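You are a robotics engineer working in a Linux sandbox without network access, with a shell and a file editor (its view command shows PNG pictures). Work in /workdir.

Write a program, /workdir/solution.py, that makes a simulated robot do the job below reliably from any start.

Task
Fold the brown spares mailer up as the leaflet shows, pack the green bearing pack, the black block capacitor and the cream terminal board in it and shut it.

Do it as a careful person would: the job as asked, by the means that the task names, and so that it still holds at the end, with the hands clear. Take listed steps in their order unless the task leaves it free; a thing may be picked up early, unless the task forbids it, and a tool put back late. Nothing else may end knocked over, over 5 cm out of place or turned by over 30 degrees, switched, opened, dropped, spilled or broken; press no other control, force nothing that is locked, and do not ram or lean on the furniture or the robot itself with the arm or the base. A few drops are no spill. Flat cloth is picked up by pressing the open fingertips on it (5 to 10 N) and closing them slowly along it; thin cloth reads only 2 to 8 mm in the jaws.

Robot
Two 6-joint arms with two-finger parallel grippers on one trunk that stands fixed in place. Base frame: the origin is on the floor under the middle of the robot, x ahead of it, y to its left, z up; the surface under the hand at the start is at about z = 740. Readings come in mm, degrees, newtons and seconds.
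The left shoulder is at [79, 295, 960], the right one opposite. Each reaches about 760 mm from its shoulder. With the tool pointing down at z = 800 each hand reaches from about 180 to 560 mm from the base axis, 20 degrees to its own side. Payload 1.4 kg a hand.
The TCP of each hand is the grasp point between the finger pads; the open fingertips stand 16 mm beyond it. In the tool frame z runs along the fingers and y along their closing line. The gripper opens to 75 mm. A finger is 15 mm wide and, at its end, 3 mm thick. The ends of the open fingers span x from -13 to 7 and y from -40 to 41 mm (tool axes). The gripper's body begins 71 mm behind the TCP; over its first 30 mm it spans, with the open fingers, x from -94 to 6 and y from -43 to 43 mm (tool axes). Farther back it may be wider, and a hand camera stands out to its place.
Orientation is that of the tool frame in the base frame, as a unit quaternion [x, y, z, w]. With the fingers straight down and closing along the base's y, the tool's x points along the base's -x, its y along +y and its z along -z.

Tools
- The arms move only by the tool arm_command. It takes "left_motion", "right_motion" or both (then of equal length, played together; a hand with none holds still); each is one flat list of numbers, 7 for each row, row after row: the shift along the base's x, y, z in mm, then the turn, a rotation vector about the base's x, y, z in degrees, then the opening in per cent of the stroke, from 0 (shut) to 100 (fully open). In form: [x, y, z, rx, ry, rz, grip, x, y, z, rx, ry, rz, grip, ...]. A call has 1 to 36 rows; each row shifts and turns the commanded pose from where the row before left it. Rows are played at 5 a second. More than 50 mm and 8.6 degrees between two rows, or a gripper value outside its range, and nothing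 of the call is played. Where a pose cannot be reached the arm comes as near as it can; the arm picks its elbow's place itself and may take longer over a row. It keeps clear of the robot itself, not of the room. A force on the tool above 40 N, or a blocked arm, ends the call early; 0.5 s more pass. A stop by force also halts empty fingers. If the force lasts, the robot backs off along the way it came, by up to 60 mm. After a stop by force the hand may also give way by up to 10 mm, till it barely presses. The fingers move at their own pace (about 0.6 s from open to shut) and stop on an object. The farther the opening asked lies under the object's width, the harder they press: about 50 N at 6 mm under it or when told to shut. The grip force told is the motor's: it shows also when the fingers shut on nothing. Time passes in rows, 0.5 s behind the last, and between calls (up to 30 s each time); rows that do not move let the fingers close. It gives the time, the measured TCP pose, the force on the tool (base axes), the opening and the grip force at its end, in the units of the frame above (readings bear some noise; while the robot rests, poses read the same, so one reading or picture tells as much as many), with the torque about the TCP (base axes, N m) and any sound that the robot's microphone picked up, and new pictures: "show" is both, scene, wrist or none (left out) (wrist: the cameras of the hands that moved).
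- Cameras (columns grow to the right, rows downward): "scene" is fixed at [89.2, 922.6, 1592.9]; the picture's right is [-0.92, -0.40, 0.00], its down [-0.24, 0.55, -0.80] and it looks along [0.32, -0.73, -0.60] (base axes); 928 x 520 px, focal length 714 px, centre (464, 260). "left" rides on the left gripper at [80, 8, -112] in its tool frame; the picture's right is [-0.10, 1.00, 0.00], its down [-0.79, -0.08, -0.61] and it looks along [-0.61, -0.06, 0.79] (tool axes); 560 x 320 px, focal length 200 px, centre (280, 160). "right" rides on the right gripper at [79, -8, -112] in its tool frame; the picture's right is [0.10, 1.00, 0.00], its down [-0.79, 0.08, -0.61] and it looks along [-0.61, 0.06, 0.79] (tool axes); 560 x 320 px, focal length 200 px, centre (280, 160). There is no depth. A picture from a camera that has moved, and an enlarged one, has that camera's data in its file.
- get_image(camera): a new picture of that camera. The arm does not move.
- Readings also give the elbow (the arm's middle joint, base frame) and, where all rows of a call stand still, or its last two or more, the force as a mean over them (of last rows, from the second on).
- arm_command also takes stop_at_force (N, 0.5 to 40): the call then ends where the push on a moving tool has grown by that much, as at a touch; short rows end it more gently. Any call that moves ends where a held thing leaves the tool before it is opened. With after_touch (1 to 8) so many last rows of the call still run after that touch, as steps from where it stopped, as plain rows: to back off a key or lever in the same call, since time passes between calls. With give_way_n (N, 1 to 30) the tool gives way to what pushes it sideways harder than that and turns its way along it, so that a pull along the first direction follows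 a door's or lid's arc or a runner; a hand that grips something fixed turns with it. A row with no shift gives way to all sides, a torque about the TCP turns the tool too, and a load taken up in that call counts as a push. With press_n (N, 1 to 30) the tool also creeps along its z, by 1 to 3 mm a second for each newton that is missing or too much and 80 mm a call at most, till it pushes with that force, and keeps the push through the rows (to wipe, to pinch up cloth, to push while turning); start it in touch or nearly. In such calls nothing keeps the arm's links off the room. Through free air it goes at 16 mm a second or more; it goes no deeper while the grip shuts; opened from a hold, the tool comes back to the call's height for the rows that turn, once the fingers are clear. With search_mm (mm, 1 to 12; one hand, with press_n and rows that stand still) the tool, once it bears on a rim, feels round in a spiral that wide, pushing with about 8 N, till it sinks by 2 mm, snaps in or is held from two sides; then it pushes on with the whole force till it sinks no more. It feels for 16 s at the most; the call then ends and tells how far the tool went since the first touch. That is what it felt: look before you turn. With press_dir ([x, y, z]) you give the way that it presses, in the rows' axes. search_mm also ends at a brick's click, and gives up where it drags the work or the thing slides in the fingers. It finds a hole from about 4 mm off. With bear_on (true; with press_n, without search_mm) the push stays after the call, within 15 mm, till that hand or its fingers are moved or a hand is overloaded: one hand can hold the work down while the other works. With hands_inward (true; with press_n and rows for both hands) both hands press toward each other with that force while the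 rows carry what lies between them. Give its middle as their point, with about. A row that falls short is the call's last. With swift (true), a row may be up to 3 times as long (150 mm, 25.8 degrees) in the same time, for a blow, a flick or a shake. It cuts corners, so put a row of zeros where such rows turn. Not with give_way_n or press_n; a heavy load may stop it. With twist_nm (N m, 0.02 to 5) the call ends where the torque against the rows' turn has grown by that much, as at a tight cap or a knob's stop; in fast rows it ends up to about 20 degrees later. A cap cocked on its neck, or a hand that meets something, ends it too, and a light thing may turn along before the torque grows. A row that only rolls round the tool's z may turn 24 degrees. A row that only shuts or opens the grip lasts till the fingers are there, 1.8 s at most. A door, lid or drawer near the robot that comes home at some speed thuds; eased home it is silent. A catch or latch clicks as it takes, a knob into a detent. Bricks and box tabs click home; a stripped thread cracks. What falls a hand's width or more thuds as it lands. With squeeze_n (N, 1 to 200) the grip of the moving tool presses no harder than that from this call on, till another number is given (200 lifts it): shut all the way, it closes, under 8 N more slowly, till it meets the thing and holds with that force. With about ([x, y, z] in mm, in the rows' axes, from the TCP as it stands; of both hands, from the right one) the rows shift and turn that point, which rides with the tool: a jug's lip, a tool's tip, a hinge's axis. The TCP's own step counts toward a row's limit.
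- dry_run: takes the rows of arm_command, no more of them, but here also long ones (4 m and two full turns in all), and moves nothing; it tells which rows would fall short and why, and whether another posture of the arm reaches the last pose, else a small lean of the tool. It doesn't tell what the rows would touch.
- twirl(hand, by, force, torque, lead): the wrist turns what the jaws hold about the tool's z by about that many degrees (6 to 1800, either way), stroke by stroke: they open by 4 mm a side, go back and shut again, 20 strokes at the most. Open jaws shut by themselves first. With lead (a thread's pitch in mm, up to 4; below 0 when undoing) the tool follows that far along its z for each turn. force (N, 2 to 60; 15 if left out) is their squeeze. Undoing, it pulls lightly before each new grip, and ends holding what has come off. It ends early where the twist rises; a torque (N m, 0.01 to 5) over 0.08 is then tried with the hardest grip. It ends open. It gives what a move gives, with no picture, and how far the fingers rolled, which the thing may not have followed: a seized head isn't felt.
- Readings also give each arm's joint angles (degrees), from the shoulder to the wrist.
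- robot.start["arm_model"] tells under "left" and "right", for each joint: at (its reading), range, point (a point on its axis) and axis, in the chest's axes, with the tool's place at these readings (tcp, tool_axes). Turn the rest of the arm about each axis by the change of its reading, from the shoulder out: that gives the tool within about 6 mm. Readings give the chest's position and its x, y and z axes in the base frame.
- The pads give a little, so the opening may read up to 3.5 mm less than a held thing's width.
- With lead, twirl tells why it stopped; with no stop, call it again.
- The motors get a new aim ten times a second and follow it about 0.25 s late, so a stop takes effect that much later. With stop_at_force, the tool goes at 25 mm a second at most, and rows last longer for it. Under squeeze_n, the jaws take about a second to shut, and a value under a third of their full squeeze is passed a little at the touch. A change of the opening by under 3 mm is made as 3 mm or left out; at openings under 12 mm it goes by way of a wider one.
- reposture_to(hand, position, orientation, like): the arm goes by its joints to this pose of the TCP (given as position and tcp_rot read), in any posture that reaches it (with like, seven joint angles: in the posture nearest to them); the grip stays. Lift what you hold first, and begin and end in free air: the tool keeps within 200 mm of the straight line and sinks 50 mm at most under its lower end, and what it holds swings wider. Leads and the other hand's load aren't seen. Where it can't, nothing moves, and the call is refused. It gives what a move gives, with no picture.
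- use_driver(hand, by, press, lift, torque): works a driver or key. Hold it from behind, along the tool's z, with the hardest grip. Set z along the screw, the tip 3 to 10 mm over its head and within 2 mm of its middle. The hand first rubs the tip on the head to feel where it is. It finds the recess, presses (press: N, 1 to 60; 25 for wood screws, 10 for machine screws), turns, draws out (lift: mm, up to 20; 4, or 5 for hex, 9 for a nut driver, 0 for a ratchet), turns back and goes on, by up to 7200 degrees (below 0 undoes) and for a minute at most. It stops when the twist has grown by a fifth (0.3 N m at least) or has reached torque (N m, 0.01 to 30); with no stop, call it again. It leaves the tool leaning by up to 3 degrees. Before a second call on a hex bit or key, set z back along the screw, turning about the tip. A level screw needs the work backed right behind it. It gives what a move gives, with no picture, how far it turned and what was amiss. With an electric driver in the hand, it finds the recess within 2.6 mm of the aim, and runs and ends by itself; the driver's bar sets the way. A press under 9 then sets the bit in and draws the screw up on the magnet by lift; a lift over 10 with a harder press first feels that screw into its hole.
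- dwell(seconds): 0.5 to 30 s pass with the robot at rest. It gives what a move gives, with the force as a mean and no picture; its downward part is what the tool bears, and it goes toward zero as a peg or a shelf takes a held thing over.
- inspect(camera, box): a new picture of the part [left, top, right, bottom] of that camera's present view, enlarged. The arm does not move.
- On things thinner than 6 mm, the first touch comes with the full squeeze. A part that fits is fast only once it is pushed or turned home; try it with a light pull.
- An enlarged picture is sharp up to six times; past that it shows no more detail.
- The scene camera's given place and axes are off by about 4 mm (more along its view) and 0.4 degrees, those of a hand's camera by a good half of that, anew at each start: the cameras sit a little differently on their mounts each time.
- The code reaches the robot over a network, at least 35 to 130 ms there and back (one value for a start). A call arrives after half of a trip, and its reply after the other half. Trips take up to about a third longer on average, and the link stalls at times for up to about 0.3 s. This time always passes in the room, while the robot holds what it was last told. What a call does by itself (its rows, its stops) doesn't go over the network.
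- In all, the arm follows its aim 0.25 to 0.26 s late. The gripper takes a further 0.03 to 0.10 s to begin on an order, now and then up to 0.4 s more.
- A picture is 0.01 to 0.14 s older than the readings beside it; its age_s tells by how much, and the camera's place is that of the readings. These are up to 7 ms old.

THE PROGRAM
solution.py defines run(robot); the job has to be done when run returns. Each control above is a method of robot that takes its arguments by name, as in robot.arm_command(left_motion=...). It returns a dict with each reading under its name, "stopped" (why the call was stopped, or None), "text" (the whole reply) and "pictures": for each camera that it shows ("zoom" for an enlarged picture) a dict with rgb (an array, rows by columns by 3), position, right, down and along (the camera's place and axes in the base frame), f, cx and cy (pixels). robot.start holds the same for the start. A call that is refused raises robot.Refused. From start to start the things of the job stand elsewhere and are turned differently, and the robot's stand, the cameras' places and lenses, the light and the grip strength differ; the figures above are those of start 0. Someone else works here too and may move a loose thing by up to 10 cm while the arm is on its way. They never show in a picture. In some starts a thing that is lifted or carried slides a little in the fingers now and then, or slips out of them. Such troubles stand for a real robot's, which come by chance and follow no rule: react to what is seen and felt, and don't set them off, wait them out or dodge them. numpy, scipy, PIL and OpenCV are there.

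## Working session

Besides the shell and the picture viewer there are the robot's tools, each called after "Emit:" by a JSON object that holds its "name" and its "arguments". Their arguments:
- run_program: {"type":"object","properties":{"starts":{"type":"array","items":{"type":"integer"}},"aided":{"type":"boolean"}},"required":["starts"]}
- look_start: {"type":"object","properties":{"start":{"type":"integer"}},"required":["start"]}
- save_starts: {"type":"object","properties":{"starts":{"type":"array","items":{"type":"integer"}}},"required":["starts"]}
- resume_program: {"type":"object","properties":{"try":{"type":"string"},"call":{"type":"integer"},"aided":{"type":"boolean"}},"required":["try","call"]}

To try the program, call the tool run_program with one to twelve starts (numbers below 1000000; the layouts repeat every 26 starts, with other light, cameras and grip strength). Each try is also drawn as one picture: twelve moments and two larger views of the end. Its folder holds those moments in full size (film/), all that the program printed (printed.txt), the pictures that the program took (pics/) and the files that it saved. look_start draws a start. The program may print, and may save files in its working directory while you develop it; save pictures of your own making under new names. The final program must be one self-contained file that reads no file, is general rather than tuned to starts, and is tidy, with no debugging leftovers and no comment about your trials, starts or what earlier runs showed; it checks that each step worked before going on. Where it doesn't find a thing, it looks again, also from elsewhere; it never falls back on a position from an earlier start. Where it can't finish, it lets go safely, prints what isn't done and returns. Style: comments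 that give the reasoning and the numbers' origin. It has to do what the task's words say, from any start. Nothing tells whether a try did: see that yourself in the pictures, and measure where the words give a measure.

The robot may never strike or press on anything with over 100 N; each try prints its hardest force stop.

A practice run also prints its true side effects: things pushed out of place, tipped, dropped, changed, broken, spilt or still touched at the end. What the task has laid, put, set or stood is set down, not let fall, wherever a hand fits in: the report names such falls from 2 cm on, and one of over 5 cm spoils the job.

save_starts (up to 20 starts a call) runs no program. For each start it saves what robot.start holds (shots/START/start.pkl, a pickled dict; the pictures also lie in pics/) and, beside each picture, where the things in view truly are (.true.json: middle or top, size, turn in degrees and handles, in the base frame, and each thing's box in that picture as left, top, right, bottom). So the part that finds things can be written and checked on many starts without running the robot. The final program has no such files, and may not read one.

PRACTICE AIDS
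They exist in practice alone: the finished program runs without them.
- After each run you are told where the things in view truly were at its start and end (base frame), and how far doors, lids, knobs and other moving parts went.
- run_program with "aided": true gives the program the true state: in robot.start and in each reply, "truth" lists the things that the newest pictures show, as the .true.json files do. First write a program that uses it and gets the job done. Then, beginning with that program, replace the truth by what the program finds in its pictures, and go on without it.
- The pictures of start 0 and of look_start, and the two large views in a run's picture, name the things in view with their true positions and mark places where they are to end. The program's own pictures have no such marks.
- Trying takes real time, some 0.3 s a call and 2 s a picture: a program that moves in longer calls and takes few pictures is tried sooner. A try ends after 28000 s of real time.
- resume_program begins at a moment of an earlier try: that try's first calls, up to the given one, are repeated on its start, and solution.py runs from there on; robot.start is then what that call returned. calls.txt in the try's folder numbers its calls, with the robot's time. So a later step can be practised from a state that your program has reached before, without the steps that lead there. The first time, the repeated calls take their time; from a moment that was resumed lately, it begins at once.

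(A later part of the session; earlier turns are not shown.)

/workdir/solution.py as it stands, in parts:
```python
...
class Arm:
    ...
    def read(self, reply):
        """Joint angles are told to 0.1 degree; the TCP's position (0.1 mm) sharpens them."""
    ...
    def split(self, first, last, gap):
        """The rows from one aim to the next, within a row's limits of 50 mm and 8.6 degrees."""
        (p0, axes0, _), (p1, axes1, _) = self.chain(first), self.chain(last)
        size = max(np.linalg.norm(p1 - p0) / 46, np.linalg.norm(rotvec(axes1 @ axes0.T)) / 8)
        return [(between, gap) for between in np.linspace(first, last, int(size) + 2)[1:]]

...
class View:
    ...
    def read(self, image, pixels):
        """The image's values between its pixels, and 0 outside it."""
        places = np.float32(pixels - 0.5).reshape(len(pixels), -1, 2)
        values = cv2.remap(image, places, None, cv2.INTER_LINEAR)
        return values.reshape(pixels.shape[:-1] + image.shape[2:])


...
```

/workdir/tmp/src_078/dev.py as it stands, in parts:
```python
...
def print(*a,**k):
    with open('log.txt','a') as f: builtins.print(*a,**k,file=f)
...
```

```bash
cd /workdir && python3 - <<'E'
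import tokenize,io,ast
src=open('solution.py').read()
out=[]
for t in tokenize.generate_tokens(io.StringIO(src).readline):
    if t.start[0]<470: continue
    if t.type==tokenize.COMMENT or (t.type==tokenize.STRING and t.string.startswith('"""')):
        out.append(f"{t.start[0]} "+' '.join(t.string.strip('"#').split()))
s='\n'.join(out); print(len(s)); print(s[:29000])
E
```

```text
19985
473 Each panel, parents first: its parent, a point and the direction of its crease (folding up is positive) and its outline, anticlockwise on the flat blank.
512 The mailer's frame as one hand sees it: x runs out to that hand's side, so one description of a move serves both hands.
530 Where the mailer lies and how far each crease is folded.
537 A copy with other angles at these creases, moved along x and y and turned.
546 Axes and origins that carry each panel from the flat die-cut to where it is.
556 Those of a cuboid of this size, with the middle of its underside at x, y, z.
561 A thing to pack: its length, width and height, the cuboids that it is made of, its hues and where it lies.
566 the turn after which it looks the same
568 the width of the marks on it that have other hues
569 pixels by which its hues spread beyond its outline
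571 its place and the grip's bearing each time that a hand was stopped at it
575 Sizes and hues were measured on pictures. Two lugs stand out of the capacitor's side, and the board's brass studs, too thin to count, stand 7 mm over its slab.
585 --------------------------------------------------------------------------------------- seeing
587 pixels by which bright card seems to stand out over the dark table
591 A picture, and the place and axes (right, down, along) of the camera that took it. `slack` is how far off these may be, in mm and degrees, and `cast` the table's hue in this camera. The `hidden` solids, each given by its corners, are blacked out.
610 The greenest of what lies before the robot is the table. Its sheen pales that hue by
611 up to 0.15, so the card, which is matt, then puts the cast right.
623 From 1 for pixels of that hue to 0 for those farther from it than the spread.
639 The image's values between its pixels, and 0 outside it.
646 Points on a level plane: rows go with x and columns with y.
660 A map of the flat die-cut, a pixel to the mm, that holds each panel's number plus one, and points every 6 mm round each panel with their outline's direction and their panel's number.
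678 For each panel and pixel, the depth at which the pixel's ray meets it, or infinity.
688 The edges of the mailer that a view should show. Cut edges of the card are dark, so what shows is the outline of the face that is turned to the camera.
716 Offsets across each edge, in pixels, and how much the picture there looks like it, from 0 to 1. Against the table the tint drops by a quarter of the brightness or more; against other card only the shade changes.
733 The offset at which each edge shows, and whether it does.
743 Move the model and the cameras till the model's edges lie on those in the pictures. `place` (mm, degrees) and `creases` (degrees, by name) say how far each may be expected to move. Edges are sought within the `reaches`, in mm. The result is the share of each view's edges that were found, and the covariance of all that was fitted.
784 Neighbouring points err alike, so each counts as if twice as uncertain.
798 How much card, less table, the views show within the model's silhouette, in square mm.
810 How well the model fits. Each point of an edge counts from -0.3, if nothing shows within 4 mm of it, to 0.7; card that the silhouette covers counts the same for 6 x 5 mm.
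824 The creases beyond which the views show under 70 % of the edges that they should.
836 The mailer near a guess. The model is slid onto the card; the creases that were just `worked` are tried at all angles, and so are those of the `free` ones that don't fit; then every edge is fitted. Gives the agreement, the share of the outline that was found, and the mailer.
849 The mailer with the one of these creases turned that fits best, if that gains 5 points. Even folded flat back, a crease springs open to 102 degrees.
868 The likeliest places of the flat blank: card where it would lie, table all round it.
887 On a level grid: 1 where the view shows the part's hues, with the gaps that print and brass leave in them closed up, and -1 where it shows card or table.
900 The likeliest places of a part: blobs of its hue and size, as many views agree.
919 An image's steepest slope in any channel, as a complex number with its direction doubled, so that a step up and a step down along the same line are alike.
927 What the part would give at that place, on a level grid: its hues and the lines round its silhouette and its top.
943 Lay the part, as each camera would see it, on the pictures near a guess. Gives the score (up to 1 for its hues and 1 for its edges), the centre and the yaw. Of many views the four nearest that show the part's hues there are used; the better half of them makes the score.
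950 the picture's border or a hand across the place spoils a near view
960 A step by a fifth counts fully; it is spread over 3 mm, or over 3 pixels where these are larger.
975 Whether the capacitor lies the other way round. Its lugs are small and often hidden, but its top has a line of print 5 mm high on their side and one half as high on the other.
984 The table's front edge, and how much room each place has to the things that stay on it.
993 flat rays land far off
1008 The places that the flat blank covers.
1020 Joint readings, the same for both arms. At REST a hand waits high beside the mailer and its camera
1021 has all of it in view. The SURVEY postures keep each hand to its own side, 75 mm over the table or
1022 more, and were chosen so that together they best pin down the errors of the working postures.
1028 leaves the other hand the whole table
1035 Fit this view's camera to the flat blank. Gives the blank's place that did it, the moved view and the covariance of its camera, or None if under 90 of the rim's 230 points show.
1047 Find the joints' offsets, the foot's shift and tilt and the camera's mount that bring the camera to where each picture of the blank shows it to have been. Gives each picture's misfit.
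1055 The errors' usual sizes. The arms' weight tips the trunk forward by about a degree.
1065 What the cameras tell: the arms' errors, and where the mailer and the parts are.
1070 the creases that are not locked yet
1078 Bring both hands, which are clear of the work, to a posture and let them come to rest. One that is across on the other's side goes first.
1090 A new view by that camera, enlarged to what shows these points if any are given.
1105 Use all three cameras, with the hands in that posture.
1114 ---- calibration
1117 The flat blank is the target: its die-cut is known and it lies on the table. The scene camera says where, and both arms are then brought to agree with that. The survey counts only if the blank lay still meanwhile. The arm nearer to the scene camera may hide it.
1142 Gives the views taken, or none if too few of them agree on an arm's errors.
1157 The readings' rounding adds some 0.07 degree and 0.3 mm to each picture's error.
1165 ---- the parts
1168 The height of what a part lies on there: the card, or the table.
1175 Put the part where it matches the views best near one of the guesses, if well enough.
1185 Seek a part all over the table, from other places too if it doesn't show. A far part covers few pixels, so the likeliest places are also looked at enlarged.
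1198 Things that only resemble a part seldom score this much, and a close-up checks it before any grip.
1202 ---- the mailer
1205 Measure the mailer after a step that worked some creases and should have left these angles. If it isn't where it was, it is sought in whole pictures and from other places.
1230 ------------------------------------------------------------------------------ moving the parts
1232 both hands reach all of the mailer with the middle of its base at this x
1233 half the packed row's length with 2 mm of play; the wings come down at 73
1234 keeps the gripper's body off the lid while the fingers are in the box
1235 beyond 50 degrees the hand's camera meets the table
1239 A part that should be in the fingers is not.
1243 The pose that has a part's middle between the pads and the fingertips 5 mm over what it lies on. The hand leans toward its camera's side, which has this bearing.
1247 a far part is taken by its near end
1252 The quarter turns from a part's yaw at which the jaws close along its length.
1258 Queue the way straight up to this height over the table.
1262 After a stop: lay a held part back, let go of the card and draw both hands clear.
1281 Do a step and stand by, or back off if it goes wrong. Tells whether it went through.
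1291 The reachable grips of a part as (bearing, lean). First come those that lean least, roll the wrist least and keep the open fingers away from the other parts; one that was stopped twice is left out. A part that is only to be shifted may be taken askew if need be.
1312 Measure a part with the camera of the hand that hovers over it.
1317 Take up a part. Gives the grip's bearing and lean, the part's width in the jaws and how far toward the camera's side it lies off the pads, or None if no such grip is in reach.
1319 whether a second search has borne out its place
1340 unless the hand gets all the way down
1347 else a fingertip stands on something
1350 Across the capacitor the fingers fit between its lugs, 9 mm in.
1363 Lower the held part to 7 mm over its place. Gives the height by which it hangs up.
1375 Let the held part bear on what is under it, slide it along and let go.
1384 A part slides under about 1 N, and each one that it meets takes as much again.
1392 Lay a part at the cheapest of the table's places that this hand reaches, if it can be turned so that it can later be packed from there.
1426 How ill each place on the table suits a part while the mailer is placed and folded.
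1430 How far to the side the hands pass low over the table while they fold, with a part's radius.
1443 The hand on the part's side, unless only the other one reaches it.
1448 Move the parts off the blank and out of the way of its turning and folding.
1464 A part's outline in the mailer's frame.
1472 The parts lie across the box in a row. The first goes to `middle`; the others are lowered halfway between it and a side wall, then slid to their end of the row, clear of the wings.
1488 no room on the floor, but enough for two layers
1501 off its neighbour, or off the wall
1510 upright, so that its camera sees all of the part over the side wall
1525 A part that slipped is picked up again, from the table or, if that can be done, from the box.
1539 ------------------------------------------------------- bringing the blank in front of the robot
1541 Places on the right half of the flat blank's rim that a fingertip can push, with the bearing of
1542 the inward normal there.
1546 the mean lever of the table's friction about the centroid
1547 rubber fingertips grip the table by about 1, so they jam near 1; see Arm.digs
1552 Contact, inward normal, pole and turn of each push tried. While the fingertip sticks to the rim, friction's ellipsoidal limit surface makes the blank turn about a pole fixed in it.
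1568 A place for the flat blank, clear of the leaflet and other things. Its wings are in easy reach at x = 380, but the front of its base has to be on the table.
1576 The table's room with the parts counted as things in the way.
1581 The pushes in the order of their worth, looking three pushes ahead.
1617 One push at the rim, with the shut fingertips sliding on the table.
1645 Turn the front wall toward the robot, where both hands reach all of the mailer.
1668 ------------------------------------------------------------------- what all the folds share
1670 A crease yields at a nearly constant moment, in N mm for each mm of its length. Held for 5 s and
1671 let go, it keeps 0.57 of the angle that it was bent to. So a panel that has to stand upright by
1672 itself is first bent to 140 degrees or more.
1678 Do a step, with more effort each time, till the pictures show that it worked. `creases` gives the angle that each is expected to keep and the least that will do; `also` tells what the step does to others. A panel may be hard to make out from one place, so later tries are judged from others.
1692 Bring the mailer back into both hands' reach if it has slid or been moved. After a failed try it has to lie twice as near its place, and for the front wall, whose hand works close to the robot's stand, farther out.
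1711 Push the mailer away from the robot by the foot of its back wall.
1722 Pinch the front wall beside its notch and draw the mailer home.
1734 Start a flap that lies flat on the table, so that a fingertip fits under it. The open jaws straddle it: one fingertip slides on the table up to its rim, the other then bears on the card behind the crease. They close gently, and a quick roll about the second, up to the angle `top`, carries the rim up by friction. The crease keeps a third of that.
1753 A push that is borne so far inward of the jaws' middle.
1757 How far it is beyond the rim, and over the table.
1762 Rolled back by 7 degrees, the hand lands on its outer fingertip alone, 6 mm off the rim.
1772 else the rim is beyond the table's edge
1783 any harder, and the inner fingertip slides
1793 Queue the shut fingertips down on the card at p.
1799 The mailer weighs half a newton, and a long crease takes 4 N at its panel's end: one hand has to hold the base down while the other folds.
1805 Queue both hands away from the mailer, the holding one last.
1813 Slide the lower fingertip under a prised flap, from `entry` on the table to `inside`. A tilted finger that is pushed along the table digs in, so it feels the table first and then keeps 1.5 to 3 mm above it.
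1823 4 N bend the arm by 0.7 mm unseen
1824 else the entry lies beyond the table's edge, or the hand on a part
1833 Push harder till the fingertips are where they are wanted, and stay: a crease that is held takes more set.
1849 ------------------------------------------------- the front and back walls, and their ears
1854 The front wall is prised first, since the hand that does it needs the room over the back wall. The back wall has no rim of its own: it is raised by a wing of the lid.
1862 Bent right over, the front wall splays its ears on the side panels.
1873 Pinch the prised wing and carry the lid up about the back wall's crease, which keeps some 27 of those 60 degrees.
1899 The shut fingers come in from the side under the lid and sweep it upright. Then they drop below the lid's crease and bend the wall alone over the base.
1905 The fingertips 6 mm behind the wall at this angle; rise and bearing are the hand's.
1927 The shut fingertips lift the prised wall by its rim and bend it over the base.
1932 The hand leans out of the way of the wall and of the holding hand.
1942 The wall's angle, and the fingertips' y and z while its rim rides on them.
1960 Over a side wall that is up, the hand stands straighter to keep its body off it.
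1965 The hand comes down well out to the side, clear of the lid and its wing.
1975 Sweep the back (1) or the front (-1) ear round to 155 degrees, which leaves it at 86. The fingertips start low: a wall that is pushed past upright jams its ear on the side panel. They rise with the ear's lower edge, and sink at the end, so that their friction draws the wall upright.
1999 ------------------------------------------------------------------------------- the side walls
2001 the usual and the least angle of a prised inner wall; at 6 its rim is 6 mm up
2005 A hand at a side wall. Its upper fingertip bears on the inner wall, 38 mm from the crease; the lower one later holds the outer wall up. The tilt is the fingers' from upright, outward.
2016 The way of a panel that is folded up so far from flat.
2020 The hand leans toward the robot to keep its body off the lid.
2025 Where the upper fingertip is with the outer wall at one angle and the inner wall at the other to it. Of the two creases between them the one farther from the finger yields first. While the inner wall is flatter than the finger, its rim rides on the finger.
2034 Queue the upper fingertip to p, where it pushes with that force.
2040 The same, with the lower fingertip at a point too.
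2045 The same, with the lower finger touching the outer wall at x: with its tip or, tilted inward, with its face on the wall's top corner.
2053 An inner wall is prised only after that side's ears, or the hand would hook it. The side whose wing was prised is rolled first, while the back wall still leans that wing out of the way.
2065 A crease that was bent past 40 degrees would later yield before the one above it, and the tabs would miss their slots. A harder grip carries the rim farther, and so does a rim that is already off the table: then the roll is shorter.
2072 Stroke a side flat that a failed try has left curled. That takes half of the curl out.
2081 Each of the two tabs clicks as it drops into its slot, and the wall then stays upright.
2101 The wall's top clears the ears only while the front and back walls are within 5 degrees of upright. Till the first side holds them so, the hands have to.
2117 with no card to bear its push the hand sinks by 15 mm, else by 6
2128 Push the back (1) or the front (-1) wall upright, where its ears meet the base.
2131 round the lid's wing, and in under it
2144 Lift the side by its inner wall while the jaws open, till the outer wall is upright against the lower fingertip and the inner wall lies level under the upper one.
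2147 it has been up before, and stands half rolled
2155 Tilted any farther, the gripper's body would not clear a part that is parked there.
2162 The push on the inner wall, square to it, turns from inward to downward.
2168 Roll the inner wall down and pinch it to the outer one. The tabs would jam on the base, so the hand rolls outward as it shuts, which lifts them; rolled inward, it drives them home.
2187 -------------------------------------------------------------------------------------- the lid
2189 of the lid, from its hinge to the tuck's crease
2193 The mailer's frame once the back wall is upright. The lid's angles count from upright toward the front.
2217 Bend the lid back with the fingertips, out of the way of the hands that pack.
2232 A wing under 88 degrees would land on the side wall's top.
2238 The fingers feel whether the lid is home, and the pictures show whether it stays so.
2248 The other hand clasps its own side wall meanwhile.
2261 The hand comes from the side. Its front finger sweeps the wing round while the other goes behind the lid; then the jaws close till the wing is at the angle `top`.
2270 `ahead` is how far the front finger's pad is in front of the lid. The wing is swept low down, or the lid would give instead.
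2276 The jaws whose front finger bears on the wing at this angle, 37 mm from its crease.
2299 Pinch the tuck at its crease and roll it forward to 95 degrees. It keeps some 53, so that its spring will hold the shut lid against the front wall.
2304 The rear finger's pad on the tuck, which points along `pitch`.
2322 Stand the fingertips on the table against the back wall, so the box can't slide that way.
2331 The front fingertip sticks on the tuck and steers both creases: the tuck has to be at 103 degrees or more to pass inside the front wall. The lid is caged between the fingers till the tuck is in; then the rear finger presses it home.
2336 it is seen edge on, and never keeps more
2348 The hand whose front fingertip's lowest corner is at this point.
2353 The push on the tuck that matches both creases' moments.
2360 The wrist gives by 4 mm a newton, so what the hand misses is added to its aim.
2370 the tuck is in already
2374 then the push on the tuck is level enough to slide the box
2379 creasing the tuck has drawn it back, which leaves 12 degrees of slack
2382 Unless the lid is bent some 24 degrees by the time the tuck is square, the push is not
2383 within the fingertip's friction. The cage closes early, while its push is still mostly
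2384 downward and doesn't slide the box.
2402 a tuck that stands on the wall keeps it 5 mm higher
```

Emit:
{"name": "run_program", "arguments": {"starts": [156,157,160,162,164,166,168,170,173,174,177,180]}}

```text
start 156: the program ran to its end; ended at 851 s after 411 calls; force stops 0; side effects: none; picture: runs/079_start156/film.png
truly, at the start (base frame, mm): brown spares mailer middle [395.0, -4.0, 742.0], turned -66.0 degrees; green bearing pack middle [532.0, 241.0, 749.0], turned 15.0 degrees; brown spares mailer inside top [399.0, -2.0, 743.0], turned -66.0 degrees; black block capacitor middle [444.0, 214.0, 750.0], turned 22.0 degrees; cream terminal board middle [334.0, -248.0, 751.0], turned -71.0 degrees; brown spares mailer left inner wall middle [322.0, 162.0, 742.0], turned to -0.0 degrees (shut 90.0, open 0.0); brown spares mailer front wall middle [317.0, -38.0, 742.0], turned to -0.0 degrees (shut 90.0, open 0.0); brown spares mailer left wall top middle [334.0, 133.0, 742.0], turned to -0.0 degrees (shut 90.0, open 0.0); brown spares mailer right front ear middle [362.0, -138.0, 742.0], turned to -0.0 degrees (shut 90.0, open 0.0); brown spares mailer left outer wall middle [347.0, 104.0, 742.0], turned to -0.0 degrees (shut 90.0, open 0.0); brown spares mailer left back ear middle [428.0, 131.0, 742.0], turned to -0.0 degrees (shut 90.0, open 0.0); brown spares mailer right outer wall middle [443.0, -111.0, 742.0], turned to -0.0 degrees (shut 90.0, open 0.0); brown spares mailer left front ear middle [274.0, 63.0, 742.0], turned to -0.0 degrees (shut 90.0, open 0.0); brown spares mailer right wall top middle [456.0, -141.0, 742.0], turned to -0.0 degrees (shut 90.0, open 0.0); brown spares mailer right inner wall middle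 [468.0, -170.0, 742.0], turned to -0.0 degrees (shut 90.0, open 0.0); brown spares mailer left lid wing middle [511.0, 155.0, 742.0], turned to -0.0 degrees (shut 90.0, open 0.0)
truly, at the end (base frame, mm): brown spares mailer middle [405.0, 3.0, 741.0], turned -88.0 degrees; brown spares mailer inside top [409.0, 3.0, 743.0], turned -88.0 degrees; black block capacitor middle [399.0, 48.0, 753.0], turned -176.0 degrees; cream terminal board middle [403.0, -41.0, 754.0], turned 4.0 degrees; brown spares mailer left wall top middle [403.0, 88.0, 800.0], turned to 81.3 degrees (shut 90.0, open 0.0); brown spares mailer right wall top middle [408.0, -82.0, 800.0], turned to 80.6 degrees (shut 90.0, open 0.0); brown spares mailer left front ear middle [371.0, 87.0, 770.0], turned to 89.5 degrees (shut 90.0, open 0.0); brown spares mailer right front ear middle [376.0, -83.0, 770.0], turned to 89.5 degrees (shut 90.0, open 0.0); brown spares mailer left outer wall middle [403.0, 91.0, 771.0], turned to 89.6 degrees (shut 90.0, open 0.0); brown spares mailer left lid wing middle [403.0, 79.0, 776.0], turned to 93.1 degrees (shut 90.0, open 0.0); brown spares mailer left inner wall middle [403.0, 84.0, 772.0], turned to 97.9 degrees (shut 90.0, open 0.0); brown spares mailer right outer wall middle [408.0, -86.0, 771.0], turned to 89.6 degrees (shut 90.0, open 0.0); brown spares mailer right lid wing middle [408.0, -73.0, 776.0], turned to 93.8 degrees (shut 90.0, open 0.0); brown spares mailer right inner wall middle [407.0, -79.0, 772.0], turned to 98.6 degrees (shut 90.0, open 0.0); brown spares mailer left back ear middle [434.0, 89.0, 769.0], turned to 89.5 degrees (shut 90.0, open 0.0); brown spares mailer right back ear middle [439.0, -81.0, 769.0], turned to 89.5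 degrees (shut 90.0, open 0.0)
truly, parts that move: brown spares mailer left inner wall turns from 90 (shut) to 0 (open) degrees: -0 at the start, -0.2 to 105.8 on the way, 97.9 at the end; brown spares mailer front wall turns from 90 (shut) to 0 (open) degrees: -0 at the start, -0 to 149.2 on the way, 89.1 at the end; brown spares mailer left wall top turns from 90 (shut) to 0 (open) degrees: -0 at the start, -0.1 to 99.2 on the way, 81.3 at the end; brown spares mailer right front ear turns from 90 (shut) to 0 (open) degrees: -0 at the start, -37.7 to 153.6 on the way, 89.5 at the end; brown spares mailer left outer wall turns from 90 (shut) to 0 (open) degrees: -0 at the start, -0.1 to 90.4 on the way, 89.6 at the end; brown spares mailer left back ear turns from 90 (shut) to 0 (open) degrees: -0 at the start, -4.6 to 148.6 on the way, 89.5 at the end; brown spares mailer right outer wall turns from 90 (shut) to 0 (open) degrees: -0 at the start, -0.1 to 90.4 on the way, 89.6 at the end; brown spares mailer left front ear turns from 90 (shut) to 0 (open) degrees: -0 at the start, -37.7 to 151.2 on the way, 89.5 at the end

start 157: the program ran to its end; ended at 965 s after 447 calls; force stops 0; side effects: none; picture: runs/079_start157/film.png
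truly, at the start (base frame, mm): brown spares mailer middle [431.0, -9.0, 742.0], turned -158.0 degrees; green bearing pack middle [389.0, 268.0, 749.0], turned -34.0 degrees; brown spares mailer inside top [433.0, -13.0, 743.0], turned -158.0 degrees; black block capacitor middle [547.0, 202.0, 750.0], turned 5.0 degrees; cream terminal board middle [363.0, -365.0, 751.0], turned 88.0 degrees; brown spares mailer right back ear middle [362.0, -128.0, 742.0], turned to -0.0 degrees (shut 90.0, open 0.0); brown spares mailer right wall top middle [293.0, -66.0, 742.0], turned to -0.0 degrees (shut 90.0, open 0.0); brown spares mailer right inner wall middle [263.0, -78.0, 742.0], turned to -0.0 degrees (shut 90.0, open 0.0); brown spares mailer right outer wall middle [323.0, -54.0, 742.0], turned to -0.0 degrees (shut 90.0, open 0.0); brown spares mailer right front ear middle [298.0, 27.0, 742.0], turned to -0.0 degrees (shut 90.0, open 0.0); brown spares mailer front wall middle [399.0, 70.0, 742.0], turned to -0.0 degrees (shut 90.0, open 0.0); brown spares mailer right lid wing middle [405.0, -204.0, 742.0], turned to -0.0 degrees (shut 90.0, open 0.0); brown spares mailer back wall middle [464.0, -88.0, 742.0], turned to -0.1 degrees (shut 90.0, open 0.0); brown spares mailer lid middle [496.0, -166.0, 742.0], turned to -0.0 degrees (shut 90.0, open 0.0); brown spares mailer left front ear middle [501.0, 111.0, 742.0], turned to -0.0 degrees (shut 90.0, open 0.0); brown spares mailer tuck flap middle [526.0, -240.0, 742.0], turned to 0.0 degrees (shut 90.0, open 0.0)
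truly, at the end (base frame, mm): brown spares mailer middle [423.0, 6.0, 741.0], turned -87.0 degrees; brown spares mailer inside top [427.0, 6.0, 743.0], turned -87.0 degrees; black block capacitor middle [422.0, 2.0, 753.0], turned -178.0 degrees; brown spares mailer left wall top middle [418.0, 91.0, 800.0], turned to 82.1 degrees (shut 90.0, open 0.0); brown spares mailer right wall top middle [427.0, -79.0, 800.0], turned to 81.4 degrees (shut 90.0, open 0.0); brown spares mailer left front ear middle [386.0, 89.0, 770.0], turned to 89.5 degrees (shut 90.0, open 0.0); brown spares mailer left outer wall middle [418.0, 94.0, 771.0], turned to 89.6 degrees (shut 90.0, open 0.0); brown spares mailer right front ear middle [395.0, -81.0, 770.0], turned to 89.5 degrees (shut 90.0, open 0.0); brown spares mailer left lid wing middle [419.0, 81.0, 776.0], turned to 93.8 degrees (shut 90.0, open 0.0); brown spares mailer left inner wall middle [418.0, 87.0, 772.0], turned to 97.2 degrees (shut 90.0, open 0.0); brown spares mailer right outer wall middle [428.0, -82.0, 771.0], turned to 89.6 degrees (shut 90.0, open 0.0); brown spares mailer right lid wing middle [427.0, -70.0, 776.0], turned to 93.4 degrees (shut 90.0, open 0.0); brown spares mailer right inner wall middle [427.0, -75.0, 772.0], turned to 97.8 degrees (shut 90.0, open 0.0); brown spares mailer left back ear middle [449.0, 93.0, 769.0], turned to 89.5 degrees (shut 90.0, open 0.0); brown spares mailer lid middle [423.0, 6.0, 797.0], turned to 91.1 degrees (shut 90.0, open 0.0); brown spares mailer right back ear middle [458.0, -77.0, 769.0], turned to 89.5 degrees (shut 90.0, open 0.0)
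truly, parts that move: brown spares mailer right back ear turns from 90 (shut) to 0 (open) degrees: -0 at the start, -3.9 to 145.3 on the way, 89.5 at the end; brown spares mailer right wall top turns from 90 (shut) to 0 (open) degrees: -0 at the start, -0 to 97.3 on the way, 81.4 at the end; brown spares mailer right inner wall turns from 90 (shut) to 0 (open) degrees: -0 at the start, -0.6 to 106.2 on the way, 97.8 at the end; brown spares mailer right outer wall turns from 90 (shut) to 0 (open) degrees: -0 at the start, -0.1 to 90.5 on the way, 89.6 at the end; brown spares mailer right front ear turns from 90 (shut) to 0 (open) degrees: -0 at the start, -27.9 to 147.5 on the way, 89.5 at the end; brown spares mailer front wall turns from 90 (shut) to 0 (open) degrees: -0 at the start, -0.2 to 146.8 on the way, 89.1 at the end; brown spares mailer right lid wing turns from 90 (shut) to 0 (open) degrees: -0 at the start, -0 to 158.4 on the way, 93.4 at the end; brown spares mailer back wall turns from 90 (shut) to 0 (open) degrees: -0.1 at the start, -0.1 to 136.6 on the way, 91.3 at the end

start 160: the program ran to its end; ended at 819 s after 403 calls; force stops 0; side effects: none; picture: runs/079_start160/film.png
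truly, at the start (base frame, mm): brown spares mailer middle [433.0, 158.0, 741.0], turned -63.0 degrees; green bearing pack middle [382.0, 499.0, 749.0], turned -166.0 degrees; brown spares mailer inside top [436.0, 160.0, 743.0], turned -63.0 degrees; black block capacitor middle [509.0, 398.0, 750.0], turned -1.0 degrees; cream terminal board middle [585.0, -76.0, 751.0], turned -67.0 degrees; brown spares mailer front wall middle [357.0, 119.0, 741.0], turned to 0.0 degrees (shut 90.0, open 0.0); brown spares mailer right front ear middle [408.0, 22.0, 741.0], turned to -0.0 degrees (shut 90.0, open 0.0); brown spares mailer left inner wall middle [350.0, 320.0, 741.0], turned to 0.0 degrees (shut 90.0, open 0.0); brown spares mailer left wall top middle [365.0, 291.0, 741.0], turned to 0.0 degrees (shut 90.0, open 0.0); brown spares mailer left outer wall middle [379.0, 263.0, 741.0], turned to -0.0 degrees (shut 90.0, open 0.0); brown spares mailer left front ear middle [308.0, 217.0, 741.0], turned to -0.0 degrees (shut 90.0, open 0.0); brown spares mailer left back ear middle [458.0, 294.0, 741.0], turned to 0.0 degrees (shut 90.0, open 0.0); brown spares mailer right outer wall middle [486.0, 53.0, 741.0], turned to -0.0 degrees (shut 90.0, open 0.0); brown spares mailer right wall top middle [501.0, 25.0, 741.0], turned to 0.0 degrees (shut 90.0, open 0.0); brown spares mailer right inner wall middle [516.0, -4.0, 741.0], turned to 0.0 degrees (shut 90.0, open 0.0); brown spares mailer left lid wing middle [540.0, 323.0, 741.0], turned to 0.0 degrees (shut 90.0, open 0.0)
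truly, at the end (base frame, mm): brown spares mailer middle [419.0, 7.0, 741.0], turned -92.0 degrees; brown spares mailer inside top [423.0, 7.0, 743.0], turned -92.0 degrees; cream terminal board middle [414.0, -36.0, 754.0], turned -2.0 degrees; brown spares mailer left wall top middle [422.0, 92.0, 800.0], turned to 81.4 degrees (shut 90.0, open 0.0); brown spares mailer right wall top middle [416.0, -78.0, 800.0], turned to 80.7 degrees (shut 90.0, open 0.0); brown spares mailer left front ear middle [390.0, 93.0, 770.0], turned to 89.5 degrees (shut 90.0, open 0.0); brown spares mailer right front ear middle [384.0, -77.0, 770.0], turned to 89.5 degrees (shut 90.0, open 0.0); brown spares mailer left outer wall middle [422.0, 95.0, 771.0], turned to 89.6 degrees (shut 90.0, open 0.0); brown spares mailer left lid wing middle [422.0, 82.0, 776.0], turned to 94.0 degrees (shut 90.0, open 0.0); brown spares mailer left inner wall middle [422.0, 88.0, 772.0], turned to 97.8 degrees (shut 90.0, open 0.0); brown spares mailer right outer wall middle [416.0, -81.0, 771.0], turned to 89.6 degrees (shut 90.0, open 0.0); brown spares mailer right lid wing middle [416.0, -69.0, 776.0], turned to 93.8 degrees (shut 90.0, open 0.0); brown spares mailer right inner wall middle [416.0, -74.0, 772.0], turned to 98.4 degrees (shut 90.0, open 0.0); brown spares mailer left back ear middle [453.0, 91.0, 769.0], turned to 89.5 degrees (shut 90.0, open 0.0); brown spares mailer right back ear middle [447.0, -79.0, 769.0], turned to 89.5 degrees (shut 90.0, open 0.0); brown spares mailer lid middle [419.0, 7.0, 797.0], turned to 91.1 degrees (shut 90.0, open 0.0)
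truly, parts that move: brown spares mailer front wall turns from 90 (shut) to 0 (open) degrees: 0 at the start, -0.1 to 145.3 on the way, 89.1 at the end; brown spares mailer right front ear turns from 90 (shut) to 0 (open) degrees: -0 at the start, -24.9 to 149.9 on the way, 89.5 at the end; brown spares mailer left inner wall turns from 90 (shut) to 0 (open) degrees: 0 at the start, -0.4 to 109.3 on the way, 97.8 at the end; brown spares mailer left wall top turns from 90 (shut) to 0 (open) degrees: 0 at the start, 0 to 98.7 on the way, 81.4 at the end; brown spares mailer left outer wall turns from 90 (shut) to 0 (open) degrees: -0 at the start, -0.1 to 90.5 on the way, 89.6 at the end; brown spares mailer left front ear turns from 90 (shut) to 0 (open) degrees: -0 at the start, -24.9 to 144.7 on the way, 89.5 at the end; brown spares mailer left back ear turns from 90 (shut) to 0 (open) degrees: 0 at the start, -4.3 to 150.8 on the way, 89.5 at the end; brown spares mailer right outer wall turns from 90 (shut) to 0 (open) degrees: -0 at the start, -0.1 to 90.5 on the way, 89.6 at the end

start 162: the program ran to its end; ended at 932 s after 427 calls; force stops 0; side effects: none; picture: runs/079_start162/film.png
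truly, at the start (base frame, mm): brown spares mailer middle [523.0, 24.0, 742.0], turned 159.0 degrees; green bearing pack middle [461.0, 350.0, 749.0], turned -74.0 degrees; brown spares mailer inside top [521.0, 21.0, 743.0], turned 159.0 degrees; black block capacitor middle [563.0, 289.0, 750.0], turned 106.0 degrees; cream terminal board middle [535.0, -274.0, 751.0], turned -119.0 degrees; brown spares mailer right lid wing middle [369.0, -98.0, 742.0], turned to -0.0 degrees (shut 90.0, open 0.0); brown spares mailer right back ear middle [390.0, -14.0, 742.0], turned to -0.0 degrees (shut 90.0, open 0.0); brown spares mailer right inner wall middle [353.0, 91.0, 742.0], turned to -0.0 degrees (shut 90.0, open 0.0); brown spares mailer right wall top middle [383.0, 79.0, 742.0], turned to -0.0 degrees (shut 90.0, open 0.0); brown spares mailer lid middle [460.0, -133.0, 742.0], turned to -0.0 degrees (shut 90.0, open 0.0); brown spares mailer right outer wall middle [413.0, 67.0, 742.0], turned to -0.0 degrees (shut 90.0, open 0.0); brown spares mailer tuck flap middle [431.0, -208.0, 742.0], turned to 0.0 degrees (shut 90.0, open 0.0); brown spares mailer back wall middle [491.0, -55.0, 742.0], turned to -0.1 degrees (shut 90.0, open 0.0); brown spares mailer right front ear middle [451.0, 143.0, 742.0], turned to -0.0 degrees (shut 90.0, open 0.0); brown spares mailer left lid wing middle [552.0, -170.0, 742.0], turned to -0.0 degrees (shut 90.0, open 0.0); brown spares mailer left back ear middle [594.0, -94.0, 742.0], turned to -0.0 degrees (shut 90.0, open 0.0)
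truly, at the end (base frame, mm): brown spares mailer middle [408.0, 7.0, 741.0], turned -85.0 degrees; brown spares mailer inside top [412.0, 7.0, 743.0], turned -85.0 degrees; black block capacitor middle [405.0, 0.0, 753.0], turned 3.0 degrees; cream terminal board middle [410.0, -39.0, 754.0], turned 3.0 degrees; brown spares mailer left wall top middle [401.0, 91.0, 800.0], turned to 80.3 degrees (shut 90.0, open 0.0); brown spares mailer right wall top middle [415.0, -78.0, 800.0], turned to 81.2 degrees (shut 90.0, open 0.0); brown spares mailer left front ear middle [369.0, 89.0, 770.0], turned to 89.5 degrees (shut 90.0, open 0.0); brown spares mailer left outer wall middle [401.0, 95.0, 771.0], turned to 89.6 degrees (shut 90.0, open 0.0); brown spares mailer left lid wing middle [402.0, 82.0, 776.0], turned to 93.9 degrees (shut 90.0, open 0.0); brown spares mailer left inner wall middle [401.0, 88.0, 772.0], turned to 98.9 degrees (shut 90.0, open 0.0); brown spares mailer right front ear middle [383.0, -81.0, 770.0], turned to 89.5 degrees (shut 90.0, open 0.0); brown spares mailer right outer wall middle [415.0, -82.0, 771.0], turned to 89.6 degrees (shut 90.0, open 0.0); brown spares mailer right lid wing middle [414.0, -69.0, 776.0], turned to 93.3 degrees (shut 90.0, open 0.0); brown spares mailer right inner wall middle [414.0, -75.0, 772.0], turned to 98.0 degrees (shut 90.0, open 0.0); brown spares mailer left back ear middle [432.0, 94.0, 769.0], turned to 89.5 degrees (shut 90.0, open 0.0); brown spares mailer lid middle [408.0, 7.0, 797.0], turned to 91.1 degrees (shut 90.0, open 0.0)
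truly, parts that move: brown spares mailer right lid wing turns from 90 (shut) to 0 (open) degrees: -0 at the start, -0 to 158.2 on the way, 93.3 at the end; brown spares mailer right back ear turns from 90 (shut) to 0 (open) degrees: -0 at the start, -4.3 to 146.9 on the way, 89.5 at the end; brown spares mailer right inner wall turns from 90 (shut) to 0 (open) degrees: -0 at the start, -0.3 to 109.4 on the way, 98 at the end; brown spares mailer right wall top turns from 90 (shut) to 0 (open) degrees: -0 at the start, -0 to 98.6 on the way, 81.2 at the end; brown spares mailer lid turns from 90 (shut) to 0 (open) degrees: -0 at the start, -47.1 to 91.1 on the way, 91.1 at the end; brown spares mailer right outer wall turns from 90 (shut) to 0 (open) degrees: -0 at the start, -0.1 to 90.4 on the way, 89.6 at the end; brown spares mailer tuck flap turns from 90 (shut) to 0 (open) degrees: 0 at the start, -1.3 to 125.6 on the way, 88.4 at the end; brown spares mailer back wall turns from 90 (shut) to 0 (open) degrees: -0.1 at the start, -0.1 to 136.8 on the way, 91.3 at the end

start 164: the program ran to its end; ended at 936 s after 447 calls; force stops 0; side effects: none; picture: runs/079_start164/film.png
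truly, at the start (base frame, mm): brown spares mailer middle [456.0, 139.0, 741.0], turned -75.0 degrees; green bearing pack middle [524.0, 402.0, 749.0], turned -61.0 degrees; brown spares mailer inside top [459.0, 140.0, 743.0], turned -75.0 degrees; black block capacitor middle [607.0, 269.0, 753.0], turned 19.0 degrees; cream terminal board middle [482.0, -217.0, 751.0], turned 110.0 degrees; brown spares mailer right front ear middle [402.0, 12.0, 742.0], turned to -0.0 degrees (shut 90.0, open 0.0); brown spares mailer front wall middle [373.0, 118.0, 742.0], turned to -0.0 degrees (shut 90.0, open 0.0); brown spares mailer left front ear middle [347.0, 225.0, 741.0], turned to -0.0 degrees (shut 90.0, open 0.0); brown spares mailer left inner wall middle [410.0, 315.0, 742.0], turned to -0.0 degrees (shut 90.0, open 0.0); brown spares mailer left wall top middle [418.0, 285.0, 742.0], turned to -0.0 degrees (shut 90.0, open 0.0); brown spares mailer left outer wall middle [426.0, 253.0, 741.0], turned to 0.0 degrees (shut 90.0, open 0.0); brown spares mailer right outer wall middle [485.0, 26.0, 742.0], turned to -0.0 degrees (shut 90.0, open 0.0); brown spares mailer right wall top middle [493.0, -6.0, 742.0], turned to -0.0 degrees (shut 90.0, open 0.0); brown spares mailer right inner wall middle [501.0, -36.0, 742.0], turned to -0.0 degrees (shut 90.0, open 0.0); brown spares mailer left back ear middle [509.0, 267.0, 741.0], turned to 0.0 degrees (shut 90.0, open 0.0); brown spares mailer right back ear middle [565.0, 54.0, 741.0], turned to 0.0 degrees (shut 90.0, open 0.0)
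truly, at the end (base frame, mm): brown spares mailer middle [410.0, -4.0, 741.0], turned -89.0 degrees; brown spares mailer inside top [414.0, -4.0, 743.0], turned -89.0 degrees; black block capacitor middle [408.0, -10.0, 753.0], turned -180.0 degrees; cream terminal board middle [409.0, -49.0, 754.0], turned -180.0 degrees; brown spares mailer right wall top middle [411.0, -89.0, 800.0], turned to 81.3 degrees (shut 90.0, open 0.0); brown spares mailer left wall top middle [408.0, 81.0, 800.0], turned to 80.5 degrees (shut 90.0, open 0.0); brown spares mailer right front ear middle [379.0, -90.0, 770.0], turned to 89.5 degrees (shut 90.0, open 0.0); brown spares mailer left front ear middle [376.0, 80.0, 770.0], turned to 89.5 degrees (shut 90.0, open 0.0); brown spares mailer right outer wall middle [412.0, -93.0, 771.0], turned to 89.6 degrees (shut 90.0, open 0.0); brown spares mailer right lid wing middle [412.0, -80.0, 776.0], turned to 93.6 degrees (shut 90.0, open 0.0); brown spares mailer right inner wall middle [411.0, -86.0, 772.0], turned to 97.9 degrees (shut 90.0, open 0.0); brown spares mailer left outer wall middle [408.0, 84.0, 771.0], turned to 89.6 degrees (shut 90.0, open 0.0); brown spares mailer left lid wing middle [408.0, 72.0, 776.0], turned to 92.8 degrees (shut 90.0, open 0.0); brown spares mailer left inner wall middle [408.0, 77.0, 772.0], turned to 98.7 degrees (shut 90.0, open 0.0); brown spares mailer right back ear middle [442.0, -89.0, 769.0], turned to 89.5 degrees (shut 90.0, open 0.0); brown spares mailer left back ear middle [439.0, 82.0, 769.0], turned to 89.5 degrees (shut 90.0, open 0.0)
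truly, parts that move: brown spares mailer right front ear turns from 90 (shut) to 0 (open) degrees: -0 at the start, -27.9 to 149.3 on the way, 89.5 at the end; brown spares mailer front wall turns from 90 (shut) to 0 (open) degrees: -0 at the start, -0 to 146.9 on the way, 89.1 at the end; brown spares mailer left front ear turns from 90 (shut) to 0 (open) degrees: -0 at the start, -27.9 to 148.2 on the way, 89.5 at the end; brown spares mailer left inner wall turns from 90 (shut) to 0 (open) degrees: -0 at the start, -0.6 to 109.9 on the way, 98.7 at the end; brown spares mailer left wall top turns from 90 (shut) to 0 (open) degrees: -0 at the start, -0 to 98.6 on the way, 80.5 at the end; brown spares mailer left outer wall turns from 90 (shut) to 0 (open) degrees: 0 at the start, -0.1 to 90.4 on the way, 89.6 at the end; brown spares mailer right outer wall turns from 90 (shut) to 0 (open) degrees: -0 at the start, -0.1 to 90.5 on the way, 89.6 at the end; brown spares mailer right wall top turns from 90 (shut) to 0 (open) degrees: -0 at the start, -0.1 to 98.9 on the way, 81.3 at the end

start 166: the program ran to its end; ended at 925 s after 441 calls; force stops 4, the hardest at 40 N; side effects: none; picture: runs/079_start166/film.png
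truly, at the start (base frame, mm): brown spares mailer middle [477.0, 100.0, 742.0], turned -27.0 degrees; green bearing pack middle [406.0, 392.0, 749.0], turned -137.0 degrees; brown spares mailer inside top [478.0, 103.0, 743.0], turned -27.0 degrees; black block capacitor middle [385.0, 309.0, 750.0], turned 103.0 degrees; cream terminal board middle [509.0, -210.0, 751.0], turned -132.0 degrees; brown spares mailer left lid wing middle [466.0, 296.0, 742.0], turned to -0.0 degrees (shut 90.0, open 0.0); brown spares mailer left back ear middle [417.0, 224.0, 742.0], turned to -0.0 degrees (shut 90.0, open 0.0); brown spares mailer left inner wall middle [315.0, 182.0, 742.0], turned to -0.0 degrees (shut 90.0, open 0.0); brown spares mailer left wall top middle [343.0, 168.0, 742.0], turned to -0.0 degrees (shut 90.0, open 0.0); brown spares mailer left front ear middle [340.0, 74.0, 742.0], turned to -0.0 degrees (shut 90.0, open 0.0); brown spares mailer left outer wall middle [372.0, 153.0, 742.0], turned to -0.0 degrees (shut 90.0, open 0.0); brown spares mailer lid middle [553.0, 251.0, 742.0], turned to -0.0 degrees (shut 90.0, open 0.0); brown spares mailer front wall middle [438.0, 24.0, 742.0], turned to -0.0 degrees (shut 90.0, open 0.0); brown spares mailer back wall middle [515.0, 176.0, 742.0], turned to -0.1 degrees (shut 90.0, open 0.0); brown spares mailer tuck flap middle [590.0, 322.0, 742.0], turned to 0.0 degrees (shut 90.0, open 0.0); brown spares mailer right front ear middle [536.0, -25.0, 742.0], turned to -0.0 degrees (shut 90.0, open 0.0)
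truly, at the end (base frame, mm): brown spares mailer middle [418.0, -14.0, 741.0], turned -87.0 degrees; brown spares mailer inside top [422.0, -14.0, 743.0], turned -87.0 degrees; cream terminal board middle [416.0, -60.0, 754.0], turned 5.0 degrees; brown spares mailer right wall top middle [423.0, -99.0, 800.0], turned to 82.7 degrees (shut 90.0, open 0.0); brown spares mailer left wall top middle [413.0, 71.0, 800.0], turned to 81.2 degrees (shut 90.0, open 0.0); brown spares mailer right front ear middle [391.0, -101.0, 770.0], turned to 89.5 degrees (shut 90.0, open 0.0); brown spares mailer right outer wall middle [424.0, -102.0, 771.0], turned to 89.6 degrees (shut 90.0, open 0.0); brown spares mailer right lid wing middle [423.0, -90.0, 776.0], turned to 93.1 degrees (shut 90.0, open 0.0); brown spares mailer right inner wall middle [423.0, -95.0, 772.0], turned to 96.5 degrees (shut 90.0, open 0.0); brown spares mailer left front ear middle [381.0, 69.0, 770.0], turned to 89.5 degrees (shut 90.0, open 0.0); brown spares mailer left outer wall middle [413.0, 75.0, 771.0], turned to 89.6 degrees (shut 90.0, open 0.0); brown spares mailer left lid wing middle [414.0, 62.0, 776.0], turned to 93.3 degrees (shut 90.0, open 0.0); brown spares mailer left inner wall middle [413.0, 67.0, 772.0], turned to 98.0 degrees (shut 90.0, open 0.0); brown spares mailer right back ear middle [454.0, -97.0, 769.0], turned to 89.5 degrees (shut 90.0, open 0.0); brown spares mailer lid middle [418.0, -14.0, 797.0], turned to 91.1 degrees (shut 90.0, open 0.0); brown spares mailer front wall middle [361.0, -17.0, 770.0], turned to 89.2 degrees (shut 90.0, open 0.0)
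truly, parts that move: brown spares mailer left lid wing turns from 90 (shut) to 0 (open) degrees: -0 at the start, -0 to 157.8 on the way, 93.3 at the end; brown spares mailer left back ear turns from 90 (shut) to 0 (open) degrees: -0 at the start, -0.1 to 148 on the way, 89.5 at the end; brown spares mailer left inner wall turns from 90 (shut) to 0 (open) degrees: -0 at the start, -0.1 to 110.1 on the way, 98 at the end; brown spares mailer left wall top turns from 90 (shut) to 0 (open) degrees: -0 at the start, -0 to 98.9 on the way, 81.2 at the end; brown spares mailer left front ear turns from 90 (shut) to 0 (open) degrees: -0 at the start, -27.9 to 149.8 on the way, 89.5 at the end; brown spares mailer left outer wall turns from 90 (shut) to 0 (open) degrees: -0 at the start, -0.1 to 90.4 on the way, 89.6 at the end; brown spares mailer lid turns from 90 (shut) to 0 (open) degrees: -0 at the start, -46.4 to 91.1 on the way, 91.1 at the end; brown spares mailer front wall turns from 90 (shut) to 0 (open) degrees: -0 at the start, -0 to 146.5 on the way, 89.2 at the end

start 168: the program ran to its end; ended at 952 s after 434 calls; force stops 0; side effects: none; picture: runs/079_start168/film.png
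truly, at the start (base frame, mm): brown spares mailer middle [495.0, 103.0, 742.0], turned 153.0 degrees; green bearing pack middle [553.0, 259.0, 749.0], turned 148.0 degrees; brown spares mailer inside top [493.0, 99.0, 743.0], turned 153.0 degrees; black block capacitor middle [654.0, 366.0, 750.0], turned 177.0 degrees; cream terminal board middle [433.0, -316.0, 751.0], turned 155.0 degrees; brown spares mailer right lid wing middle [329.0, -3.0, 742.0], turned to -0.0 degrees (shut 90.0, open 0.0); brown spares mailer tuck flap middle [380.0, -119.0, 742.0], turned to 0.0 degrees (shut 90.0, open 0.0); brown spares mailer right inner wall middle [334.0, 186.0, 742.0], turned to -0.0 degrees (shut 90.0, open 0.0); brown spares mailer lid middle [417.0, -48.0, 742.0], turned to -0.0 degrees (shut 90.0, open 0.0); brown spares mailer right front ear middle [436.0, 228.0, 742.0], turned to -0.0 degrees (shut 90.0, open 0.0); brown spares mailer right wall top middle [362.0, 172.0, 742.0], turned to -0.0 degrees (shut 90.0, open 0.0); brown spares mailer right back ear middle [359.0, 79.0, 742.0], turned to -0.0 degrees (shut 90.0, open 0.0); brown spares mailer right outer wall middle [390.0, 157.0, 742.0], turned to -0.0 degrees (shut 90.0, open 0.0); brown spares mailer back wall middle [455.0, 27.0, 742.0], turned to -0.1 degrees (shut 90.0, open 0.0); brown spares mailer left lid wing middle [504.0, -94.0, 742.0], turned to 0.0 degrees (shut 90.0, open 0.0); brown spares mailer front wall middle [534.0, 178.0, 742.0], turned to -0.0 degrees (shut 90.0, open 0.0)
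truly, at the end (base frame, mm): brown spares mailer middle [413.0, -2.0, 741.0], turned -86.0 degrees; green bearing pack middle [411.0, -4.0, 752.0], turned 95.0 degrees; brown spares mailer inside top [417.0, -1.0, 743.0], turned -86.0 degrees; black block capacitor middle [405.0, 41.0, 753.0], turned 5.0 degrees; cream terminal board middle [416.0, -48.0, 754.0], turned 5.0 degrees; brown spares mailer left wall top middle [407.0, 83.0, 800.0], turned to 81.0 degrees (shut 90.0, open 0.0); brown spares mailer right wall top middle [419.0, -86.0, 800.0], turned to 80.9 degrees (shut 90.0, open 0.0); brown spares mailer right front ear middle [387.0, -89.0, 770.0], turned to 89.5 degrees (shut 90.0, open 0.0); brown spares mailer left front ear middle [375.0, 81.0, 770.0], turned to 89.5 degrees (shut 90.0, open 0.0); brown spares mailer left outer wall middle [406.0, 87.0, 771.0], turned to 89.6 degrees (shut 90.0, open 0.0); brown spares mailer right outer wall middle [419.0, -90.0, 771.0], turned to 89.6 degrees (shut 90.0, open 0.0); brown spares mailer right lid wing middle [418.0, -77.0, 776.0], turned to 93.5 degrees (shut 90.0, open 0.0); brown spares mailer left lid wing middle [408.0, 74.0, 776.0], turned to 94.1 degrees (shut 90.0, open 0.0); brown spares mailer left inner wall middle [407.0, 80.0, 772.0], turned to 98.2 degrees (shut 90.0, open 0.0); brown spares mailer right inner wall middle [419.0, -83.0, 772.0], turned to 98.3 degrees (shut 90.0, open 0.0); brown spares mailer left back ear middle [438.0, 86.0, 769.0], turned to 89.5 degrees (shut 90.0, open 0.0)
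truly, parts that move: brown spares mailer right lid wing turns from 90 (shut) to 0 (open) degrees: -0 at the start, -0 to 158.7 on the way, 93.5 at the end; brown spares mailer tuck flap turns from 90 (shut) to 0 (open) degrees: 0 at the start, -1.1 to 127.4 on the way, 88.5 at the end; brown spares mailer right inner wall turns from 90 (shut) to 0 (open) degrees: -0 at the start, -0.2 to 101.2 on the way, 98.3 at the end; brown spares mailer lid turns from 90 (shut) to 0 (open) degrees: -0 at the start, -46.5 to 91.1 on the way, 91.1 at the end; brown spares mailer right front ear turns from 90 (shut) to 0 (open) degrees: -0 at the start, -40.5 to 151.2 on the way, 89.5 at the end; brown spares mailer right wall top turns from 90 (shut) to 0 (open) degrees: -0 at the start, -0 to 98.3 on the way, 80.9 at the end; brown spares mailer right back ear turns from 90 (shut) to 0 (open) degrees: -0 at the start, -8 to 146 on the way, 89.5 at the end; brown spares mailer right outer wall turns from 90 (shut) to 0 (open) degrees: -0 at the start, -0.4 to 90.4 on the way, 89.6 at the end

start 170: the program ran to its end; ended at 839 s after 408 calls; force stops 0; side effects: none; picture: runs/079_start170/film.png
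truly, at the start (base frame, mm): brown spares mailer middle [420.0, -68.0, 741.0], turned -85.0 degrees; green bearing pack middle [546.0, 211.0, 749.0], turned 168.0 degrees; brown spares mailer inside top [424.0, -67.0, 743.0], turned -85.0 degrees; black block capacitor middle [446.0, 210.0, 750.0], turned 162.0 degrees; cream terminal board middle [537.0, -393.0, 751.0], turned 99.0 degrees; brown spares mailer left inner wall middle [403.0, 113.0, 741.0], turned to 0.0 degrees (shut 90.0, open 0.0); brown spares mailer left wall top middle [406.0, 82.0, 741.0], turned to 0.0 degrees (shut 90.0, open 0.0); brown spares mailer left outer wall middle [409.0, 49.0, 741.0], turned to -0.0 degrees (shut 90.0, open 0.0); brown spares mailer left front ear middle [326.0, 34.0, 741.0], turned to -0.0 degrees (shut 90.0, open 0.0); brown spares mailer left back ear middle [494.0, 50.0, 741.0], turned to 0.0 degrees (shut 90.0, open 0.0); brown spares mailer front wall middle [336.0, -76.0, 741.0], turned to 0.0 degrees (shut 90.0, open 0.0); brown spares mailer left lid wing middle [581.0, 46.0, 741.0], turned to 0.0 degrees (shut 90.0, open 0.0); curved phase paper middle [452.0, -610.0, 770.0], turned 0.0 degrees; brown spares mailer back wall middle [506.0, -59.0, 741.0], turned to -0.0 degrees (shut 90.0, open 0.0); curved phase paper middle [492.0, -610.0, 770.0], turned 0.0 degrees; brown spares mailer lid middle [589.0, -52.0, 741.0], turned to -0.0 degrees (shut 90.0, open 0.0)
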